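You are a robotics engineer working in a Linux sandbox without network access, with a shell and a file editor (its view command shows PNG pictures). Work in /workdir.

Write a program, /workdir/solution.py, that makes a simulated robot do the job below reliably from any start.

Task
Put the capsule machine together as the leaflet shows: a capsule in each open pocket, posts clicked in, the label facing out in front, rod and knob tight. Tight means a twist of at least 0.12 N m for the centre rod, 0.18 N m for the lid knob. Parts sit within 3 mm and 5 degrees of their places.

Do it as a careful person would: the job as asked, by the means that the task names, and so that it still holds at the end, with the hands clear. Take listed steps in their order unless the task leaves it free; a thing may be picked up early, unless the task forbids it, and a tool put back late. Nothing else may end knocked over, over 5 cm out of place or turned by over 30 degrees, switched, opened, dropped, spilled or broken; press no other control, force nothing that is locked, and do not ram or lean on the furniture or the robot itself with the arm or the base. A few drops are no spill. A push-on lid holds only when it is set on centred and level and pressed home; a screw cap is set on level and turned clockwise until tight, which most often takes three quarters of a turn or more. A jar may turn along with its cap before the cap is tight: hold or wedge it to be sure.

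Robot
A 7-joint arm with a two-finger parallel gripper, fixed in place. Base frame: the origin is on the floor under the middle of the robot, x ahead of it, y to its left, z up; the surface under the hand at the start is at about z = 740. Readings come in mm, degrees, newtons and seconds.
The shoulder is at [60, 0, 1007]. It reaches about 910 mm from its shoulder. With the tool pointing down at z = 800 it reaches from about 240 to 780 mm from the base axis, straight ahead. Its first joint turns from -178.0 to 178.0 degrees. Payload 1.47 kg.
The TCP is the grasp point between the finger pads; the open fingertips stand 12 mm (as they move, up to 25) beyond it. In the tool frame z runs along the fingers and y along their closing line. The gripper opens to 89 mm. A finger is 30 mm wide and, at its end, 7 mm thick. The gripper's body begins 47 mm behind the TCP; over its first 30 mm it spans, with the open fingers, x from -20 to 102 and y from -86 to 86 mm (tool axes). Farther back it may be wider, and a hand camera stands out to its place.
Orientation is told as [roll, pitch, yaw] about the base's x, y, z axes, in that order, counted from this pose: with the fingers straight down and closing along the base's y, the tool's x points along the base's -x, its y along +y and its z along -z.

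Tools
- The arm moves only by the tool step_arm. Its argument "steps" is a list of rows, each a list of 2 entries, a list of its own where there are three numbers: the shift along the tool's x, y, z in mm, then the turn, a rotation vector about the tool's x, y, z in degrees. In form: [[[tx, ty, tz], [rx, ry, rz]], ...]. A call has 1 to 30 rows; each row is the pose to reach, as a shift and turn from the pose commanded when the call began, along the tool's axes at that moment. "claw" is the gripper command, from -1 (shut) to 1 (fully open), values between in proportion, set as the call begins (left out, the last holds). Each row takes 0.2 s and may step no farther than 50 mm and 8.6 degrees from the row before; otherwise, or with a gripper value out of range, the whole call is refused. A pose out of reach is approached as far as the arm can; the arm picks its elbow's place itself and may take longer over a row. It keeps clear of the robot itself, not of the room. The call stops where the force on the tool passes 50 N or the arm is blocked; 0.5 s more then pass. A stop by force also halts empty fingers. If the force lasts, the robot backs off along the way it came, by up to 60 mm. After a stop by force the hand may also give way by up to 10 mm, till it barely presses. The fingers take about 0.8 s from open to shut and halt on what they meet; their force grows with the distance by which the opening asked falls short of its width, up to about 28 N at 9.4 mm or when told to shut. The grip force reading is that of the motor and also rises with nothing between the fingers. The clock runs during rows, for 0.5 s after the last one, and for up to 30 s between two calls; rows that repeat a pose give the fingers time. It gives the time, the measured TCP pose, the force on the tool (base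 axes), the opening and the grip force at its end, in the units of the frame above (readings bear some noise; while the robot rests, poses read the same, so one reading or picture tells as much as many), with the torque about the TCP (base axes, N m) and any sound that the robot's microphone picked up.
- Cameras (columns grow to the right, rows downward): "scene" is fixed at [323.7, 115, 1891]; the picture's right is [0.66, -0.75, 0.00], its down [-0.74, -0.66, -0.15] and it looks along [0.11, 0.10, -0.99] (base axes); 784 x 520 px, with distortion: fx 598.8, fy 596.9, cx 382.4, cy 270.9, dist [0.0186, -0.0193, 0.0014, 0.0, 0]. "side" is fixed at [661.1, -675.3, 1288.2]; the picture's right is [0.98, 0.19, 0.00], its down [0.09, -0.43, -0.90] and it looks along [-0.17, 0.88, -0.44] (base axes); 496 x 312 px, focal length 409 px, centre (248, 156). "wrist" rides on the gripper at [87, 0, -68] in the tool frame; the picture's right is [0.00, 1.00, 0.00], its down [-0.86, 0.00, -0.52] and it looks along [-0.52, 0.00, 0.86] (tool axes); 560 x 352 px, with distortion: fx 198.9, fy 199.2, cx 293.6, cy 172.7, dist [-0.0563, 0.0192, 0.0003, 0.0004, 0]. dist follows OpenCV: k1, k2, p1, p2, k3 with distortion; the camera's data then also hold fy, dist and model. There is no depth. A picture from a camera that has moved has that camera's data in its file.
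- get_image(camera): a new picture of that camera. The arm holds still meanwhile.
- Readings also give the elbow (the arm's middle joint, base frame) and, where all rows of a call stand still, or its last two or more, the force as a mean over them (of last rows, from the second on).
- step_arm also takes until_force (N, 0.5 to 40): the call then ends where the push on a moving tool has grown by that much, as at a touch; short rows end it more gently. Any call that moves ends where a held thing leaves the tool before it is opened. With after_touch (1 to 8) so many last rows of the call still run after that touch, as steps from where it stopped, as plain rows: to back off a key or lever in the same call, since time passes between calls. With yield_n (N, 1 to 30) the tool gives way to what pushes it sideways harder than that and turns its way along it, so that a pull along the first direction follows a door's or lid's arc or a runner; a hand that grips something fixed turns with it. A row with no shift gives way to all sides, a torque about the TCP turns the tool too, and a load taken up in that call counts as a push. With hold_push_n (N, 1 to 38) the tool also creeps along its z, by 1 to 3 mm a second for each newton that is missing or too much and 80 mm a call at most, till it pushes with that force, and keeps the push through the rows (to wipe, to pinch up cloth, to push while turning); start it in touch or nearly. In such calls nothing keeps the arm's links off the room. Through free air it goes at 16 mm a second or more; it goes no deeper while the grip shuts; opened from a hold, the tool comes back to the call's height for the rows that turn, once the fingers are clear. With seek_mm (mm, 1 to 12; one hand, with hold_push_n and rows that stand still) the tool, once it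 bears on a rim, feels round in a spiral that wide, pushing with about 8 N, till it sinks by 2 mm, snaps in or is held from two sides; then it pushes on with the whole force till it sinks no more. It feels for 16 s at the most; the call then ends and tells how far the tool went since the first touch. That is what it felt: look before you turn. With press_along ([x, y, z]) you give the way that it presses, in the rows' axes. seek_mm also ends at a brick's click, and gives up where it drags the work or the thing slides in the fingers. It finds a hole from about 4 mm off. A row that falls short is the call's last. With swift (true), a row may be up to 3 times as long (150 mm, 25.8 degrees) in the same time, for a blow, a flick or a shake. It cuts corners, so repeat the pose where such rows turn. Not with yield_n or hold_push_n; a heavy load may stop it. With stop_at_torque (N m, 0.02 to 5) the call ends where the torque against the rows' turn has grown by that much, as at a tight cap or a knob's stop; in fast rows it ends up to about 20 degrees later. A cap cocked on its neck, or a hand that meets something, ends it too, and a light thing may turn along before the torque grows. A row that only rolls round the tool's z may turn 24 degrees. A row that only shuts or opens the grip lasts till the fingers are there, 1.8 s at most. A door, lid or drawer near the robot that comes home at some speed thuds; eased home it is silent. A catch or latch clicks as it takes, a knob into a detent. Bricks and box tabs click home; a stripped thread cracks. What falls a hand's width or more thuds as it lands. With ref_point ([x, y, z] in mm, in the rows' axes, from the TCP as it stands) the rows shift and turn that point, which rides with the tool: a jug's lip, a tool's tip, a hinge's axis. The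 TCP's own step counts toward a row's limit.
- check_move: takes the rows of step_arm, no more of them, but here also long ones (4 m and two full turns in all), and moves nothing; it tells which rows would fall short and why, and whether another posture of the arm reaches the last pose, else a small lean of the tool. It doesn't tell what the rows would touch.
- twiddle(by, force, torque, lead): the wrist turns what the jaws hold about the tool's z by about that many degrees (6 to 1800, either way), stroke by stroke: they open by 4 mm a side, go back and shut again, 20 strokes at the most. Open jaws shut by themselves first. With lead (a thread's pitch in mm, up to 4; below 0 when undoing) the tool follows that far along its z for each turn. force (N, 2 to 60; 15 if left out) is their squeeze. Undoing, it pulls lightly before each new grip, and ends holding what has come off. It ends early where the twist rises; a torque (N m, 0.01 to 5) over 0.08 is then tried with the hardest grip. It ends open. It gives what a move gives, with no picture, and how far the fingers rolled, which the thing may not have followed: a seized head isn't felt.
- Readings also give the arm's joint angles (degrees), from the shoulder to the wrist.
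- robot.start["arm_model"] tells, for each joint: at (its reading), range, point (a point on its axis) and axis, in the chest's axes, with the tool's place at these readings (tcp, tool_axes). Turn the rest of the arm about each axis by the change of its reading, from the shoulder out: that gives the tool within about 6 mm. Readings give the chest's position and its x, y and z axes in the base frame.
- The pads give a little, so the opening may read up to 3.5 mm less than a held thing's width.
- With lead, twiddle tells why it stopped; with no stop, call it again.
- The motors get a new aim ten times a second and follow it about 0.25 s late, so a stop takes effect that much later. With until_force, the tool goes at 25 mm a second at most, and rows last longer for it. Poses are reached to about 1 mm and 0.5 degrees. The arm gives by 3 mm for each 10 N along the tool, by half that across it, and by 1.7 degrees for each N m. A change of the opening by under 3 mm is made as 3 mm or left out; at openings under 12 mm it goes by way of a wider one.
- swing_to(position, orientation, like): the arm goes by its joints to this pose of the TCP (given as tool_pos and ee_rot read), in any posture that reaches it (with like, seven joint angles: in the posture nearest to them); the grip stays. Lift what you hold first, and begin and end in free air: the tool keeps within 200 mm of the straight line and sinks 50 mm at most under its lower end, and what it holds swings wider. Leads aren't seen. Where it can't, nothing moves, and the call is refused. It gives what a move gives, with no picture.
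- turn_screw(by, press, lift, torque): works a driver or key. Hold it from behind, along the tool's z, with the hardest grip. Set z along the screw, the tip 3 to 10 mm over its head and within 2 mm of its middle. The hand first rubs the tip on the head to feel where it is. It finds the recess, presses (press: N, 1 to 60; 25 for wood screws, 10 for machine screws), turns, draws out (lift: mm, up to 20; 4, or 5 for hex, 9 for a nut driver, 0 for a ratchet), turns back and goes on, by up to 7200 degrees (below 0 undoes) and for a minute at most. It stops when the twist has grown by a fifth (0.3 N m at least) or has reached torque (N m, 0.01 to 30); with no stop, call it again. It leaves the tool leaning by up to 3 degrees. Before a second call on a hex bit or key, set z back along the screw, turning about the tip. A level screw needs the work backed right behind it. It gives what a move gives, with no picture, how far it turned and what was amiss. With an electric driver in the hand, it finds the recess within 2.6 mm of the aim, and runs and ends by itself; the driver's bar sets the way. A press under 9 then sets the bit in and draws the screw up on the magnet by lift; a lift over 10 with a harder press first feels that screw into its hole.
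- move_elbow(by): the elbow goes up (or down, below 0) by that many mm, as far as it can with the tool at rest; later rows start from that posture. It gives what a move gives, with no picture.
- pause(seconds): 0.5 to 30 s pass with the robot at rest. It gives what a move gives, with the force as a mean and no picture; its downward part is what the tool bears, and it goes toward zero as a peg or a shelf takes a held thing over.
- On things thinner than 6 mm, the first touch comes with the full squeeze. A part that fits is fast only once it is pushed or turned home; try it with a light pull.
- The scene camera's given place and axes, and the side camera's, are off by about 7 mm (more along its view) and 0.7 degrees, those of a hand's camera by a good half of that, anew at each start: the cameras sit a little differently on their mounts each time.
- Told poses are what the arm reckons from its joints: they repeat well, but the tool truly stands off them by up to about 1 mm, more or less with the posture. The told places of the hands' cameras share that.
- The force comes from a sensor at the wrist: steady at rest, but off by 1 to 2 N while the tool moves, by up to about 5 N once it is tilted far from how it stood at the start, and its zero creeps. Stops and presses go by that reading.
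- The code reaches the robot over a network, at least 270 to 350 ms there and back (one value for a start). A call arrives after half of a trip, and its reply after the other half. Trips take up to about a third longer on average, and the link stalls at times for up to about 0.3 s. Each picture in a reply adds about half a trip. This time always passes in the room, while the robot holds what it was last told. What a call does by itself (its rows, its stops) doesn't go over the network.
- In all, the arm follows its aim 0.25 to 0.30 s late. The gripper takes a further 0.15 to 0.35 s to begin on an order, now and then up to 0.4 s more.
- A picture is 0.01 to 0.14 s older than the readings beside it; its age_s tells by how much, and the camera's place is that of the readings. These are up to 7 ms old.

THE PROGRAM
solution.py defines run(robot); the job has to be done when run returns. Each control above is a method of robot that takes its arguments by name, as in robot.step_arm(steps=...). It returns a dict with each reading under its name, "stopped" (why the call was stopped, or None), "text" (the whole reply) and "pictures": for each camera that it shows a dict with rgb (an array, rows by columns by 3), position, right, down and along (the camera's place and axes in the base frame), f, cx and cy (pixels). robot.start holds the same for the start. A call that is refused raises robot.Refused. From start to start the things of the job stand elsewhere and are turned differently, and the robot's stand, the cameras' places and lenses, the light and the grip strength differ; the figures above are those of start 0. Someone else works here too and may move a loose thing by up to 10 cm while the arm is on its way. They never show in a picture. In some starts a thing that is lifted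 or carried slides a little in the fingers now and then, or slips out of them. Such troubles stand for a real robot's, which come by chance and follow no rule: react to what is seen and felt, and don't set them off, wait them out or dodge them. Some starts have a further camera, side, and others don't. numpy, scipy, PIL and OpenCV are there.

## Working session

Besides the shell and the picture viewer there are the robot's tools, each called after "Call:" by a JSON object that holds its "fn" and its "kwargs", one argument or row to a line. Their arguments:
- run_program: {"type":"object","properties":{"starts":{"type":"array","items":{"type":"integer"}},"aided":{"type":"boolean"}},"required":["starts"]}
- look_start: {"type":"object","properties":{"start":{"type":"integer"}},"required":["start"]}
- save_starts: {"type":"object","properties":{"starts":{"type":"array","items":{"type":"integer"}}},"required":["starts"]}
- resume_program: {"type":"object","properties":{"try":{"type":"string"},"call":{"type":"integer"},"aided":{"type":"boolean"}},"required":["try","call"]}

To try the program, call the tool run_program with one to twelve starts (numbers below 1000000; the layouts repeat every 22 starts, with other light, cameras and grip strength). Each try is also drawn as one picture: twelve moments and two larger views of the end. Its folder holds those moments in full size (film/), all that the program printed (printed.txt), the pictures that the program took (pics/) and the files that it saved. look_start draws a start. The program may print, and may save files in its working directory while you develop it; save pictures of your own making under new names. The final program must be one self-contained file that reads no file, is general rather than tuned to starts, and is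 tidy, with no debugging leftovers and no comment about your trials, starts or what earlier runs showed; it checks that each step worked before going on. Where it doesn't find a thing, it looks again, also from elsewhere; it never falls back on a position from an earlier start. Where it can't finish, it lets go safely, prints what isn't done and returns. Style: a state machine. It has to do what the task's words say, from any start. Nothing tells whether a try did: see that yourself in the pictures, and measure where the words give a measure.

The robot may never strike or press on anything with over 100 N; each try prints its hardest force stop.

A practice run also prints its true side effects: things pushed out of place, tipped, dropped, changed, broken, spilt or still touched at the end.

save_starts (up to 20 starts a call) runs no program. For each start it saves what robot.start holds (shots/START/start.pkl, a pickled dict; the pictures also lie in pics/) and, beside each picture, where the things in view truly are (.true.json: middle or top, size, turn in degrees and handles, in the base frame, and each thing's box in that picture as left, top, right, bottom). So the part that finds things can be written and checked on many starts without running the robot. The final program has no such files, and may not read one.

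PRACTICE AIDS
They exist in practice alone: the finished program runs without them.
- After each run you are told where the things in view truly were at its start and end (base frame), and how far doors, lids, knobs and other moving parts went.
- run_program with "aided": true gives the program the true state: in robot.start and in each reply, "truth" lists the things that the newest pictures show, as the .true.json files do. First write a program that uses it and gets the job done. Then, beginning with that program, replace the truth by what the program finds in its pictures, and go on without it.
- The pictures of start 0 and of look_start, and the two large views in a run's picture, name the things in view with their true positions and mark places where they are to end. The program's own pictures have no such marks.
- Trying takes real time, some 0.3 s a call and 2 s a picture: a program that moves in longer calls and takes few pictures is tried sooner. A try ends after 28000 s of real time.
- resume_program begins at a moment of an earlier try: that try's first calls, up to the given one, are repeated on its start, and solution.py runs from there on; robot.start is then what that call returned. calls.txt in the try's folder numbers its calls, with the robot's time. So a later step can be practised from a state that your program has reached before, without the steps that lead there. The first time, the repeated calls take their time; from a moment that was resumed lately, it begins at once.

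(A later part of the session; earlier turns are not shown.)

```bash
cd /workdir; ls; ls dev dev/src; wc -l dev/src/*.py
```

```text
dev
m.png
m2.png
pics
runs
shots
solution.py
start0
summ.py
dev:
b0.py
build.py
cal0.npy
cam.py
crop.py
debug.py
ed.py
ev.py
kin.py
leaflet.png
lg.sh
lib0.py
m1.py
m2.py
m3.py
m4.py
m5.py
m6.py
m7.py
m8.py
meas.py
mont.py
ov.py
p0.pkl
sr.py
src
src_v1
t1.py
t2.py
t3.py
t4.py
t5.py
truth.py
x1.py

dev/src:
1_geom.py
2_models.py
3_vision.py
4_find.py
5_arm.py
6_plan.py
7_job.py
   85 dev/src/1_geom.py
  217 dev/src/2_models.py
  331 dev/src/3_vision.py
  213 dev/src/4_find.py
  211 dev/src/5_arm.py
  131 dev/src/6_plan.py
  603 dev/src/7_job.py
 1791 total
```

```bash
cd /workdir; cat dev/src/1_geom.py dev/src/2_models.py
```

```text
"""Assembles the capsule machine as its leaflet shows.

Parts are found by fitting outline models to pictures of the hand camera, which is first
calibrated on the machine body. A state machine then takes each part through
find, grasp, carry, insert and check. Units are mm, degrees and newtons; poses are 4 x 4 matrices.
"""
import itertools
from functools import cached_property, lru_cache

import cv2
import numpy as np
from scipy.spatial.transform import Rotation

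TABLE = 740.0
UP = np.array([0.0, 0.0, 1.0])


# ---------------------------------------------------------------- poses

def frame(x=0.0, y=0.0, z=0.0, yaw=0.0, pitch=0.0, roll=0.0):
    pose = np.eye(4)
    pose[:3, :3] = Rotation.from_euler("xyz", [roll, pitch, yaw], degrees=True).as_matrix()
    pose[:3, 3] = x, y, z
    return pose


def twist(values):
    """The pose for a shift and a rotation vector."""
    pose = np.eye(4)
    pose[:3, :3] = cv2.Rodrigues(np.radians(np.asarray(values[3:6], float)))[0]
    pose[:3, 3] = values[:3]
    return pose


def inverse(pose):
    return np.linalg.inv(pose)


def carry(pose, points):
    return np.asarray(points, float) @ pose[:3, :3].T + pose[:3, 3]


def shifted(pose, shift):
    pose = pose.copy()
    pose[:len(shift), 3] += shift
    return pose


def turn_of(pose):
    return Rotation.from_matrix(pose[:3, :3]).as_rotvec(degrees=True)


def yaw_of(pose):
    return np.degrees(np.arctan2(pose[1, 0], pose[0, 0]))


def tilt_of(pose):
    return np.degrees(np.arccos(np.clip(pose[2, 2], -1, 1)))


def gap(a, b):
    """Distance and angle between two poses."""
    return np.linalg.norm(a[:3, 3] - b[:3, 3]), np.linalg.norm(turn_of(inverse(a) @ b))


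def between(a, b, step, turn):
    """Poses on the straight way from a to b, no farther apart than step and turn."""
    distance, angle = gap(a, b)
    count = max(1, int(np.ceil(max(distance / step, angle / turn))))
    change = inverse(a) @ b
    values = np.r_[change[:3, 3], turn_of(change)]
    return [a @ twist(values * (i + 1) / count) for i in range(count)]


def unit(vectors):
    return vectors / (np.linalg.norm(vectors, axis=-1, keepdims=True) + 1e-12)


def heading(angle):
    return np.array([np.cos(np.radians(angle)), np.sin(np.radians(angle)), 0.0])


POINT_DOWN = frame(pitch=180)


# ---------------------------------------------------------------- shapes
# An edge sample is a point, a direction, a radius and a side. Where the radius is not zero, the
# sample stands for the outline of a round thing, which lies that far beside the point. Where the
# side is not zero, it counts only from where its upright face is hidden (1) or shows (-1).

def line(a, b, radius=0.0, pitch=2.5):
    a, b = np.array(a, float), np.array(b, float)
    count = max(2, int(np.linalg.norm(b - a) / pitch))
    points = a + np.linspace(0, 1, count + 2)[1:-1, None] * (b - a)
    return np.c_[points, np.tile([*unit(b - a), radius, 0], (count, 1))]


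def outline(corners, z, pitch=2.5):
    sides = zip(corners, [*corners[1:], corners[0]])
    return np.vstack([line([*a, z], [*b, z], pitch=pitch) for a, b in sides])


def uprights(corners, z0, z1, pitch=2.5):
    return np.vstack([line([*c, z0], [*c, z1], pitch=pitch) for c in corners])


def oblong(half_x, half_y, x=0.0, y=0.0):
    return [(x - half_x, y - half_y), (x + half_x, y - half_y),
            (x + half_x, y + half_y), (x - half_x, y + half_y)]


def ring(radius, z, x=0.0, y=0.0):
    """A circle; a radius below zero makes it the edge of a hole."""
    a = np.linspace(0, 2 * np.pi, max(12, int(2.5 * abs(radius))), endpoint=False)
    return np.c_[x + radius * np.cos(a), y + radius * np.sin(a), z + 0 * a,
                 -np.sin(a), np.cos(a), np.zeros((len(a), 3))]


def shaft(radius, z0, z1, x=0.0, y=0.0):
    return np.vstack([line((x, y, z0), (x, y, z1), side * radius) for side in (-1, 1)])


def ball(radius, z):
    return ring(0, z) + [0, 0, 0, 0, 0, 0, radius, 0]


def plate(edges, thickness):
    """The upper and lower edges of a plate, each only where it is the plate's silhouette."""
    return np.vstack([edges + [0, 0, 0, 0, 0, 0, 0, 1], edges + [0, 0, -thickness, 0, 0, 0, 0, -1]])


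def box(half_x, half_y, z0, z1, x=0.0, y=0.0):
    return [x, y, (z0 + z1) / 2, half_x, half_y, (z1 - z0) / 2, 0]


def drum(radius, z0, z1, x=0.0, y=0.0):
    return [x, y, (z0 + z1) / 2, radius, radius, (z1 - z0) / 2, 1]


class Shape:
    """What a thing looks like (edges, points of given colours) and the room that it takes."""

    def __init__(self, solids, edges=(), paints=None, symmetry=1, flanks=()):
        self.solids = np.array(solids, float)
        self.edges = np.vstack([np.zeros((0, 8)), *edges])
        self.all_edges = np.vstack([self.edges, *flanks])    # with those that matter once it has tipped over
        self.paints = {colour: np.vstack(points)[:, :3] for colour, points in (paints or {}).items()}
        self.symmetry = symmetry    # look-alike turns about z; 0 for a round thing
        low = (self.solids[:, :3] - self.solids[:, 3:6]).min(0)
        high = (self.solids[:, :3] + self.solids[:, 3:6]).max(0)
        self.middle, self.radius = (low + high) / 2, np.linalg.norm(high - low) / 2
        self.height = high[2]

    def distance(self, points):
        """Signed distance from points in the shape's own frame to its solids."""
        nearest = np.full(points.shape[:-1], np.inf)
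        for x, y, z, half_x, half_y, half_z, is_round in self.solids:
            dx, dy = abs(points[..., 0] - x), abs(points[..., 1] - y)
            dz = abs(points[..., 2] - z) - half_z
            dx, dy = (np.hypot(dx, dy) - half_x, -half_y) if is_round else (dx - half_x, dy - half_y)
            outside = np.sqrt(sum(np.maximum(d, 0) ** 2 for d in (dx, dy, dz)))
            within = np.minimum(np.maximum(np.maximum(dx, dy), dz), 0)
            nearest = np.minimum(nearest, outside + within)
        return nearest

    def hides(self, points, eye):
        """Which points the solids hide from an eye, all in the shape's own frame."""
        hidden, rays = np.zeros(len(points), bool), unit(eye - points) + 1e-9
        for solid in self.solids:
            start, half = points - solid[:3], solid[3:6] - 0.25
            enter, leave = np.sort([(-half - start) / rays, (half - start) / rays], axis=0)
            if solid[6]:
                speed = (rays[:, :2] ** 2).sum(1)
                closest = -(start * rays)[:, :2].sum(1) / speed
                chord = np.sqrt(np.maximum(closest ** 2 + (half[0] ** 2 - (start[:, :2] ** 2).sum(1)) / speed, 0))
                enter[:, :2], leave[:, :2] = (closest - chord)[:, None], (closest + chord)[:, None]
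            hidden |= np.maximum(enter.max(1), 1.5) < leave.min(1)
        return hidden

    @cached_property
    def skin(self):
        """Points on the solids' surfaces, for clearance checks."""
        clouds = []
        for solid in self.solids:
            axes = [np.linspace(-1, 1, min(9, int(half / 4) + 2)) for half in solid[3:6]]
            cube = np.array(list(itertools.product(*axes)))
            cube = cube[abs(cube).max(1) == 1]
            if solid[6]:
                cube[:, :2] = unit(cube[:, :2]) * abs(cube[:, :2]).max(1, keepdims=True)
            clouds.append(solid[:3] + cube * solid[3:6])
        return np.vstack(clouds)


SOCKETS = oblong(71, 71)
POCKETS = [(36, 0), (0, 36), (-36, 0), (0, -36)]
RIM = [(-54, -80), (-54, -61), (-61, -61), (-61, 61), (61, 61), (61, -61), (-6, -61),
       (-6, -80), (80, -80), (80, 80), (-80, 80), (-80, -80)]
MECHANISM_TOP = [(-30, -12.4), (30, -12.4), (30, -8.3), (23.5, -8.3), (23.5, 12.4),
                 (-23.5, 12.4), (-23.5, -8.3), (-30, -8.3)]
BRUSH_PLATE = [(19, -57), (19, 57), (4.4, 57), (-18.8, 20), (-18.8, -20), (4.4, -57)]
ROD_SLOT = frame(-87.4, -58, 8)
POST_SLOTS = [frame(x, y, 10) for x, y in oblong(27.5, 27.5, -84.9, 22.5)]
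PANE_SLOTS = [frame(62.5, y, 8) for y in (-57, -19, 19, 57)]
PANE_LEAN = 3.0
LABEL = np.array(list(itertools.product(range(-52, 53, 4), [-1.5], (69, 77, 85))))

BODY = Shape(
    [box(80, 9.5, 0, 100, y=70.5), box(9.5, 80, 0, 100, x=70.5), box(9.5, 80, 0, 100, x=-70.5),
     box(43, 9.5, 0, 100, 37, -70.5), box(13, 9.5, 0, 100, -67, -70.5),
     box(80, 9.5, 0, 50, y=-70.5), drum(8, 0, 76), box(16, 38, 0, 50, 32, -23)],
    [outline(RIM, 100, 4), *[outline(oblong(5.5, 5.5, *s), 100) for s in SOCKETS]],
    {"red": [outline(oblong(70, 70), 100, 12)]}, symmetry=4)
DRAWER = Shape(
    [box(19.2, 38.4, 0, 31), box(15.8, 3, 0, 75)],
    [outline(oblong(15.8, 3), 75, 1.5), plate(outline(oblong(19.2, 38.4), 31), 31),
     uprights(oblong(15.8, 3), 40, 75, 5)],
    {"black": [outline(oblong(14, 32), 31, 8), line((-14, 0, 75), (14, 0, 75))]}, symmetry=2,
    flanks=[uprights(oblong(19.2, 38.4), 0, 31)])
MECHANISM = Shape(
    [box(23.5, 12.4, 8, 58), box(30, 2.05, 0, 58, y=-10.35), box(28, 1.8, 0, 40, y=14.2),
     box(19.7, 5.7, 22, 30, y=-22.3), box(10, 2.1, 12, 40, y=-14.5)],
    [outline(MECHANISM_TOP, 58, 2), outline(oblong(19.7, 5.7, y=-22.3), 30, 3)],
    {"pale": [outline(oblong(20, 9), 58, 5), line((-16, -23, 30), (16, -23, 30), pitch=4)]},
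    flanks=[uprights(oblong(30, 2.05, y=-10.35), 0, 58, 3), outline(oblong(30, 2.05, y=-10.35), 0, 3),
            uprights([(-23.5, 12.4), (23.5, 12.4)], 40, 58), uprights([(-28, 16), (28, 16)], 0, 35),
            line((-28, 16, 0), (28, 16, 0))])
DECK = Shape(
    [box(60, 60, 0, 5), box(10, 10, 0, 24), box(8.5, 8.5, 0, 28),
     drum(3, 0, 18, 50, 50), drum(3, 0, 18, 50, -50)],
    [plate(outline(oblong(60, 60), 5, 3), 5), plate(ring(-17.2, 5, 36), 5), ring(4.2, 28)],
    {"pale": [outline(oblong(56, 56), 5, 14), *[ring(8, 5, *p) for p in POCKETS[1:]]]})
WHEEL = Shape(
    [drum(57, 0, 10.2), box(14.5, 14.5, 0, 30)],
    [plate(ring(57, 10.2)[::2], 10.2), *[plate(ring(-16.9, 10.2, *p), 10.2) for p in POCKETS],
     outline(oblong(14.5, 14.5), 30, 4), outline(oblong(10.5, 10.5), 30)],
    {"blue": [ring(2, 10, *c) for c in oblong(30, 30)]}, symmetry=4)
BRUSH = Shape(
    [*[box(7.3 + 2.32 * k, 57 - 7.4 * k, 16, 19.4, x=11.7 - 2.32 * k) for k in range(6)],
     box(3, 17.7, 16, 38, x=2), drum(6.5, 0, 19, 12, 50), drum(6.5, 0, 19, 12, -50)],
    [plate(outline(BRUSH_PLATE, 19.4), 3.5), outline(oblong(3, 17.7, x=2), 38, 2),
     uprights(oblong(3, 17.7, x=2), 21, 38, 4), shaft(6.5, 0, 15, 12, 50), shaft(6.5, 0, 15, 12, -50)],
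    {"yellow": [outline([(16, -53), (16, 53), (6, 53), (-15, 19), (-15, -19), (6, -53)], 19.4, 8),
                line((2, -16, 37), (2, 16, 37), pitch=5)]})
STAND = Shape(
    [box(58.8, 27.4, 0, 8), box(25, 20, 0, 20), box(3, 16, 0, 20, x=50), box(3, 16, 0, 20, x=-50)],
    [outline(oblong(58.8, 27.4), 8, 4)], {"wood": [outline(oblong(55, 24), 8, 10)]}, symmetry=2)
CAPSULE = Shape(
    [drum(15.5, 0, 12), drum(14.5, 0, 22), drum(11.5, 0, 28), drum(6, 0, 32)],
    [ring(15.5, 12), ring(15.5, 0.5), ball(10.7, 20)],
    {"pink": [ring(3, 24), ring(6, 21)]}, symmetry=0, flanks=[shaft(15.5, 0, 12)])
ROD = Shape(
    [drum(3.5, 0, 160), drum(11, 58, 77.5)],
    [shaft(3.5, 82, 144), shaft(3.8, 146, 160), ring(11, 77.5), ring(3.5, 160), shaft(3.5, 2, 56),
     shaft(11, 58, 77.5)], symmetry=0, flanks=[ring(11, 58), ring(3.5, 0)])
POST = Shape(
    [box(8.5, 8.5, 12, 112), box(5, 5, 0, 12)],
    [outline(oblong(2.3, 2.3, *c), 112) for c in oblong(5.8, 5.8)], symmetry=4,
    flanks=[uprights([*oblong(9, 9), *oblong(9, 2.4), *oblong(2.4, 9)], 14, 106, 8),
            outline(oblong(9, 9), 12), uprights(oblong(5, 5), 0, 12), outline(oblong(4.5, 4.5), 0)])
PANE = Shape(
    [box(66, 1.5, 0, 99)],
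    [outline(oblong(66, 1.55), 99, 4), uprights([(-66, 0), (66, 0)], 20, 99, 6)], symmetry=2,
    flanks=[outline(oblong(66, 1.55), 0, 4), uprights([(-66, 0), (66, 0)], 0, 99, 3)])
LID = Shape(
    [box(84.5, 84.5, 0, 12), drum(20, 0, 26)],
    [plate(outline(oblong(84.4, 84.4), 11.8, 5), 11.8), ring(20, 26), ring(5.2, 26)],
    {"red": [outline(oblong(78, 78), 12, 20), outline(oblong(45, 45), 12, 20)]}, symmetry=4)
KNOB = Shape(
    [drum(14, 0, 18.5), drum(10.6, 0, 22.3)],
    [ring(10.6, 22.3), ring(14, 18.5)], {"pale": [ring(4, 22.3), ring(8, 22.3)]}, symmetry=0,
    flanks=[ring(14, 0), ring(4, 0), shaft(14, 0, 18.5)])
RACK = Shape(
    [box(142.5, 80, 0, 22), drum(10.5, 0, 50, -87.4, -58)],
    [outline(oblong(142.5, 80), 22, 5)], {"wood": [outline(oblong(135, 73), 22, 20)]}, symmetry=2,
    flanks=[*[outline(oblong(5.7, 5.7, *slot[:2, 3]), 22) for slot in POST_SLOTS],
            *[outline(oblong(67, 2.1, *slot[:2, 3]), 22, 5) for slot in PANE_SLOTS],
            outline(oblong(142.5, 80), 0, 5), ring(10, 50, -87.4, -58), shaft(10, 22, 50, -87.4, -58)])
LEAFLET = Shape(
    [box(210, 90 - 4.6 * k, 0, 16 * k, y=90 + 4.6 * k) for k in range(1, 17)],
    [line((-210, 0, 5), (210, 0, 5), pitch=8),
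     *[line((x, 0, 5), (x, 110, 196), pitch=6) for x in (-210, 210)]],
    {"pale": [line((-200, 3, 11), (200, 3, 11), pitch=20)]})


def tip_length(opening):
    """How far the fingertips stand beyond the TCP: they swing forward as they shut."""
    return np.interp(opening, [0, 8, 22, 33, 44, 67, 89], [24.4, 24.8, 25, 24.6, 23.4, 19.3, 12])


def fingers(opening):
    tip, pad = tip_length(opening), opening / 2
    layers = [(pad, pad + 7, tip - 17, tip), (pad, pad + 11.5, tip - 33, tip - 17),
              (pad, pad + 18, tip - 45, tip - 33), (pad * 0.8, pad * 0.8 + 36, -36, tip - 45),
              (pad * 0.6, pad * 0.6 + 54, -47, -36)]
    return [box(15, (outer - inner) / 2, z0, z1, y=side * (outer + inner) / 2)
            for inner, outer, z0, z1 in layers for side in (-1, 1)]


@lru_cache(maxsize=64)
def hand(opening):
    """Fingers, gripper body and camera in the tool's frame."""
    return Shape([*fingers(opening), box(32, 60 + 0.3 * opening, -150, -47), box(38, 30, -125, -47, x=66)])
```

```bash
cd /workdir; cat dev/src/3_vision.py
```

```text
# ---------------------------------------------------------------- pictures

TABLE_TINT = np.array([0.83, 1.0, 0.93], np.float32)
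DIRECTIONS = 8


class Camera:
    """Holds the correction between a camera's told place and its true one."""

    def __init__(self, mount=None):
        self.mount = mount
        self.correction = np.eye(4)


class Picture:
    def __init__(self, data, camera, opening=None):
        self.camera, self.opening = camera, opening
        self.told = np.eye(4)
        self.told[:3] = np.c_[data["right"], data["down"], data["along"], data["position"]]
        self.focal = np.array([data["f"], data.get("fy", data["f"])], float)
        self.centre = np.array([data["cx"], data["cy"]], float) - 0.5
        self.dist = np.array(data.get("dist", np.zeros(5)), float)
        rgb = cv2.GaussianBlur(np.asarray(data["rgb"], np.float32), (0, 0), 0.6)
        green = (rgb[..., 1] > 1.08 * rgb[..., 0] + 2) & (rgb[..., 1] > 0.97 * rgb[..., 2])
        table = np.median(rgb[green], axis=0) if green.mean() > 0.02 else 120 * TABLE_TINT
        self.rgb = rgb * (TABLE_TINT / table).astype(np.float32)    # the table's green becomes 1

    @property
    def pose(self):
        return self.told @ self.camera.correction

    @property
    def tool(self):
        return self.told @ inverse(self.camera.mount)

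    def pixels(self, points):
        """Where points in the camera's frame show."""
        depth = np.maximum(points[..., 2], 5)
        x, y = np.clip(points[..., 0] / depth, -3, 3), np.clip(points[..., 1] / depth, -3, 3)
        k1, k2, p1, p2, _ = self.dist
        r = x * x + y * y
        grow = 1 + r * (k1 + r * k2)
        return np.stack([x * grow + 2 * p1 * x * y + p2 * (r + 2 * x * x),
                         y * grow + 2 * p2 * x * y + p1 * (r + 2 * y * y)], -1) * self.focal + self.centre

    def project(self, points):
        return self.pixels(carry(inverse(self.pose), points))

    def on_level(self, pixels, z):
        """The points at height z that show at these pixels."""
        flat = (np.reshape(pixels, (-1, 1, 2)) - self.centre) / self.focal
        flat = cv2.undistortPoints(flat, np.eye(3), self.dist)[:, 0]
        rays = np.c_[flat, np.ones(len(flat))] @ self.pose[:3, :3].T
        eye = self.pose[:3, 3]
        return eye + rays * ((z - eye[2]) / np.minimum(rays[:, 2:], -1e-3))

    @cached_property
    def clear(self):
        """1 where the picture is not hidden by the hand."""
        mask = np.zeros(self.rgb.shape[:2], np.uint8)
        mask[4:-4, 4:-4] = 1
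        if self.opening is not None:
            mask[-28:] = 0
            to_camera = inverse(self.camera.mount @ self.camera.correction)
            cube = np.array(list(itertools.product((-1, 1), repeat=3)))
            for solid in np.array(fingers(self.opening)):
                corners = self.pixels(carry(to_camera, solid[:3] + cube * (solid[3:6] + 0.8)))
                cv2.fillConvexPoly(mask, cv2.convexHull(np.round(corners).astype(np.int32)), 0)
        return mask

    @cached_property
    def colours(self):
        hue, sat, value = cv2.split(cv2.cvtColor(cv2.GaussianBlur(self.rgb, (0, 0), 0.7), cv2.COLOR_RGB2HSV))
        green = (hue > 100) & (hue < 190) & (sat > 0.09)
        masks = {
            "green": green & (sat < 0.4) & (value > 0.3),
            "red": ((hue < 14) | (hue > 345)) & (sat > 0.42),
            "pink": (hue > 295) & (hue < 352) & (sat > 0.14) & (sat < 0.62) & (value > 0.6),
            "wood": (hue > 20) & (hue < 50) & (sat > 0.2) & (sat < 0.66),
            "orange": (hue > 8) & (hue < 34) & (sat > 0.55),
            "yellow": (hue > 40) & (hue < 64) & (sat > 0.55),
            "blue": (hue > 200) & (hue < 245) & (sat > 0.35) & (value > 0.3),
            "black": (value < 0.28) | ((value < 0.7) & (sat < 0.3) & ~green),
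            "pale": (sat < 0.14) & (value > 0.65) & ~green,
        }
        return {name: mask.astype(np.uint8) for name, mask in masks.items()}

    @cached_property
    def edge_maps(self):
        """Edge strength from 0 to 1, one map for each direction of the edge's normal."""
        gx, gy = (cv2.Sobel(self.rgb, cv2.CV_32F, *order, scale=1 / 8) for order in ((1, 0), (0, 1)))
        total = np.sqrt((gx * gx + gy * gy).sum(2)) + 1e-6
        maps = []
        for k in range(DIRECTIONS):
            nx, ny, _ = heading(180 * k / DIRECTIONS).astype(np.float32)
            share = np.linalg.norm(gx * nx + gy * ny, axis=2) / total
            maps.append(share ** 8 * total ** 2 / (total ** 2 + 0.06 ** 2))
        return np.array(maps)

    def lookup(self, image, pixels, *layer):
        height, width = self.clear.shape
        u = np.clip(pixels[..., 0] + 0.5, 0, width - 1).astype(int)
        v = np.clip(pixels[..., 1] + 0.5, 0, height - 1).astype(int)
        return image[(*layer, v, u)]

    def blobs(self, colour, z, smallest, largest):
        """Middles, at height z, of the patches of a colour whose area in mm^2 is within bounds."""
        mask = cv2.morphologyEx(self.colours[colour] & self.clear, cv2.MORPH_OPEN, np.ones((3, 3)))
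        count, _, stats, middles = cv2.connectedComponentsWithStats(mask)
        found = []
        for i in range(1, count):
            a, b, c = self.on_level(middles[i] + [[0, 0], [1, 0], [0, 1]], z)
            if smallest < stats[i, cv2.CC_STAT_AREA] * abs(np.cross(b - a, c - a)[2]) < largest:
                found.append(a)
        return found

    def nearest_edges(self, pixels, normals, reach):
        """Offset along each normal to the most likely edge, and that edge's strength."""
        offsets = np.arange(-reach - 1, reach + 1.01, 0.25)
        probes = (pixels[:, None] + offsets[:, None] * normals[:, None]).astype(np.float32)
        profile = cv2.remap(self.rgb, probes[..., 0], probes[..., 1], cv2.INTER_CUBIC)
        slope = np.linalg.norm(profile[:, 4:] - profile[:, :-4], axis=2)
        before, middle, after = slope[:, :-2], slope[:, 1:-1], slope[:, 2:]
        offsets = offsets[3:-3]
        peaks = middle * ((middle >= before) & (middle > after))
        best = (peaks * np.exp(-(offsets / reach) ** 2)).argmax(1)
        at = np.arange(len(best)), best
        bend = np.minimum(before[at] - 2 * middle[at] + after[at], -1e-9)
        return offsets[best] + np.clip(0.125 * (before[at] - after[at]) / bend, -0.2, 0.2), peaks[at]


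# ---------------------------------------------------------------- model fitting

WEAKEST_EDGE = 0.035
TIPPED = 15.0
OPAQUE = {CAPSULE: Shape(CAPSULE.solids[:1])}    # its dome is clear


def distance_to(points, things, limit=100.0):
    """Distance, up to a limit, from each point to the nearest of things, given as (shape, pose)."""
    nearest = np.full(points.shape[:-1], float(limit))
    for shape, pose in things:
        away = points - carry(pose, shape.middle)
        close = np.einsum("...i,...i", away, away) < (shape.radius + np.maximum(nearest, 0)) ** 2
        if close.any():
            nearest[close] = np.minimum(nearest[close], shape.distance(carry(inverse(pose), points[close])))
    return nearest


def in_sight(points, eye, things):
    seen = np.ones(len(points), bool)
    for shape, pose in things:
        if shape is not PANE:
            back = inverse(pose)
            seen &= ~shape.hides(carry(back, points), carry(back, eye))
    return seen


def facing(edges, eye):
    """Which edge samples count for an eye, given in the shape's frame."""
    view = eye - edges[:, :3]
    return edges[:, 7] * view[..., 2] * (view[..., 0] * edges[:, 4] - view[..., 1] * edges[:, 3]) <= 0


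def thinned(rows, limit):
    return rows[np.linspace(0, len(rows) - 1, min(limit, len(rows))).astype(int)]


def visible_edges(picture, shape, pose, others=(), every=False):
    """Points and directions, in the shape's frame, of the edge samples that face the camera."""
    eye = carry(inverse(pose), picture.pose[:3, 3])
    edges = shape.all_edges if every or tilt_of(pose) > TIPPED else shape.edges
    edges = edges[facing(edges, eye)]
    points = edges[:, :3] + edges[:, 6:7] * unit(np.cross(edges[:, 3:6], edges[:, :3] - eye))
    seen = in_sight(carry(pose, points), picture.pose[:3, 3], [(OPAQUE.get(shape, shape), pose), *others])
    return points[seen], edges[seen, 3:6]


def outline_in(picture, to_camera, points, directions):
    """Pixels and normals of edge samples."""
    pixels = picture.pixels(carry(to_camera, points))
    along = unit(picture.pixels(carry(to_camera, points + 0.1 * directions)) - pixels)
    return pixels, along[:, ::-1] * [-1, 1]


def fit_edges(views, to_cameras, spread, reaches):
    """Finds the values that lay the edge samples of views on the pictures' edges.

    views lists (picture, points, directions); to_cameras(values) gives for each view the pose of
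    its samples in the camera; spread tells how far from zero each value is expected to be.
    Returns the values and the share of samples that lie on an edge."""
    spread = np.array(spread, float)
    free = np.flatnonzero(spread)
    values, support = np.zeros(len(spread)), 0.0
    for reach in reaches:
        poses = to_cameras(values)
        nudged = [to_cameras(values + 0.01 * np.eye(len(values))[i]) for i in free]
        slopes, misses, strengths = [], [], []
        for k, (picture, points, directions) in enumerate(views):
            pixels, normals = outline_in(picture, poses[k], points, directions)
            shown = picture.lookup(picture.clear, pixels) > 0
            if not shown.any():
                continue
            points, pixels, normals = points[shown], pixels[shown], normals[shown]
            miss, strength = picture.nearest_edges(pixels, normals, reach)
            moves = [((picture.pixels(carry(n[k], points)) - pixels) * normals).sum(1) for n in nudged]
            slopes.append(np.transpose(moves) / 0.01)
            misses.append(miss)
            strengths.append(strength)
        if sum(map(len, misses)) < 8:
            return values, 0.0
        slope, miss, strength = np.vstack(slopes), np.concatenate(misses), np.concatenate(strengths)
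        trust = np.clip(strength / WEAKEST_EDGE - 0.7, 0, 2)
        step = np.zeros(len(free))
        for scale in (reach, reach / 2, reach / 4, reach / 4):
            weight = trust / (1 + ((miss - slope @ step) / scale) ** 2)
            stiffness = slope.T @ (slope * weight[:, None]) + np.diag(spread[free] ** -2)
            step = np.linalg.solve(stiffness, slope.T @ (weight * miss) - values[free] / spread[free] ** 2)
        values[free] += step
        support = np.mean((abs(miss - slope @ step) < 0.7) & (strength > WEAKEST_EDGE))
    return values, support


def refine(pictures, shape, pose, spread=(5, 5, 0, 0, 0, 5), others=(), axes=None, reaches=(3, 2, 1.5, 1.2)):
    """Fits a thing's pose, letting it shift along and turn about axes (the base's if left out)."""
    if axes is None:
        axes = frame(*carry(pose, [0, 0, shape.middle[2]]))
    views = [(p, *visible_edges(p, shape, pose, others)) for p in pictures]
    cameras, rest = [inverse(p.pose) @ axes for p in pictures], inverse(axes) @ pose
    values, support = fit_edges(views, lambda v: [c @ twist(v) @ rest for c in cameras], spread, reaches)
    return axes @ twist(values) @ rest, support


def colour_share(pictures, shape, pose, others=()):
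    """The share of a thing's painted points that show their colour."""
    hits = []
    for picture, (colour, points) in itertools.product(pictures, shape.paints.items()):
        points = carry(pose, points)
        pixels = picture.project(points[in_sight(points, picture.pose[:3, 3], others)])
        hits.extend(picture.lookup(picture.colours[colour], pixels[picture.lookup(picture.clear, pixels) > 0]))
    return np.mean(hits) if len(hits) > 6 else float(not shape.paints)


def search(picture, shape, poses, span, keep=3, plane=np.eye(3)[:2]):
    """Slides each pose by up to span within plane and returns those that match the picture best."""
    middle = carry(poses[0], [0, 0, shape.height])
    pixel = 1 / np.linalg.norm(picture.project(middle + plane) - picture.project(middle), axis=1).max()
    count = int(np.clip(span / (1.5 * pixel), 1, 10))
    steps = np.linspace(-span, span, 2 * count + 1)
    shifts = np.array(list(itertools.product(steps, steps))) @ plane
    moves = (shifts @ picture.pose[:3, :3])[:, None].astype(np.float32)

    def score(image, points, *layer):
        pixels = picture.pixels(points.astype(np.float32) + moves)
        shown = picture.lookup(picture.clear, pixels) > 0
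        return np.where(shown, picture.lookup(image, pixels, *layer), 0.3).mean(1)

    ranked = []
    for pose in poses:
        to_camera = inverse(picture.pose) @ pose
        points, directions = (thinned(rows, 100) for rows in visible_edges(picture, shape, pose))
        if len(points) < 6:
            continue
        normals = outline_in(picture, to_camera, points, directions)[1]
        layer = np.round(np.arctan2(normals[:, 1], normals[:, 0]) / np.pi * DIRECTIONS).astype(int)
        total = score(picture.edge_maps, carry(to_camera, points), layer % DIRECTIONS)
        for colour, painted in shape.paints.items():
            total += 0.6 * score(picture.colours[colour], carry(to_camera, painted))
        ranked.append((total.max(), shifted(pose, shifts[total.argmax()])))
    ranked.sort(key=lambda entry: -entry[0])
    return [pose for _, pose in ranked[:keep]]


def locate(pictures, shape, poses, span, spread=(5, 5, 0, 0, 0, 5), others=(), keep=3):
    """The best fit near any of poses, searched in the first picture, and its quality from 0 to 1."""
    best = poses[0], 0.0
    for start in search(pictures[0], shape, poses, span, keep):
        pose, quality = refine(pictures, shape, start, spread, others)
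        quality *= min(1.0, 0.15 + colour_share(pictures, shape, pose, others))
        if quality > best[1]:
            best = pose, quality
    return best


def all_turns(shape, point, z=TABLE):
    """Upright poses at a point that cover every way a thing can be turned."""
    step = np.clip(500 / shape.radius, 3, 10)
    turns = np.arange(0, 360 / shape.symmetry, step) if shape.symmetry else [0]
    return [frame(point[0], point[1], z, turn) for turn in turns]


def by_view(pictures, point):
    """The pictures that show a point, those that look straightest down on it first."""
    around = np.asarray(point) + [[x, y, 0] for x, y in [(0, 0), *oblong(25, 25)]]

    def badness(picture):
        hidden = 1 - picture.lookup(picture.clear, picture.project(around)).mean()
        return hidden + unit(point - picture.pose[:3, 3])[2]
    return sorted((p for p in pictures if badness(p) < 0), key=badness)


def calibrate(pictures, body):
    """Fits the hand camera's correction along with the body's pose; returns that pose and the support."""
    camera = pictures[0].camera
    for reaches in ((12, 9, 6, 4), (3, 2, 1.5, 1.2, 1.2)):
        views = [(p, *visible_edges(p, BODY, body)) for p in pictures]
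        cameras = [inverse(p.pose) @ body for p in pictures]
        values, support = fit_edges(views, lambda v: [inverse(twist(v)) @ c @ twist(v[6:]) for c in cameras],
                                    (4, 4, 4, 0.4, 0.4, 0.4, 8, 8, 0, 0, 0, 3), reaches)
        camera.correction, body = camera.correction @ twist(values), body @ twist(values[6:])
        for picture in pictures:
            vars(picture).pop("clear", None)
    return body, support




def fit_in_hand(picture, shape, held, pinch):
    """A held part's pose in the tool's frame; it may have slid or swung between the pads."""
    axes = picture.tool @ pinch
    rest = inverse(pinch) @ held
    pose, quality = refine([picture], shape, axes @ rest, (1, 0.5, 0.5, 0.2, 0.7, 0.2 * bool(shape.symmetry)), axes=axes)
    swung = [axes @ frame(pitch=pitch) @ rest for pitch in np.arange(-20, 21, 2.5)]
    fits = [refine([picture], shape, start, (3, 0.5, 3, 0.2, 3, 0.2 * bool(shape.symmetry)), axes=axes)
            for start in [pose, *search(picture, shape, swung, 10, 5, picture.tool[:3, [0, 2]].T)]]
    slid, slid_quality = max(fits, key=lambda fit: fit[1])
    log(f"inhand q {quality:.2f} {show(inverse(axes) @ pose @ inverse(rest))} slid q {slid_quality:.2f} {show(inverse(axes) @ slid @ inverse(rest))} w {picture.opening}", [picture], [(shape, pose), (shape, slid)])  #D
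    if shape is not PANE and slid_quality > max(quality + 0.1, 0.6):
        return inverse(picture.tool) @ slid
    is_broad = shape in (DRAWER, MECHANISM, DECK, WHEEL, BRUSH, LID)
    return inverse(picture.tool) @ pose if is_broad and quality > 0.6 else held
```

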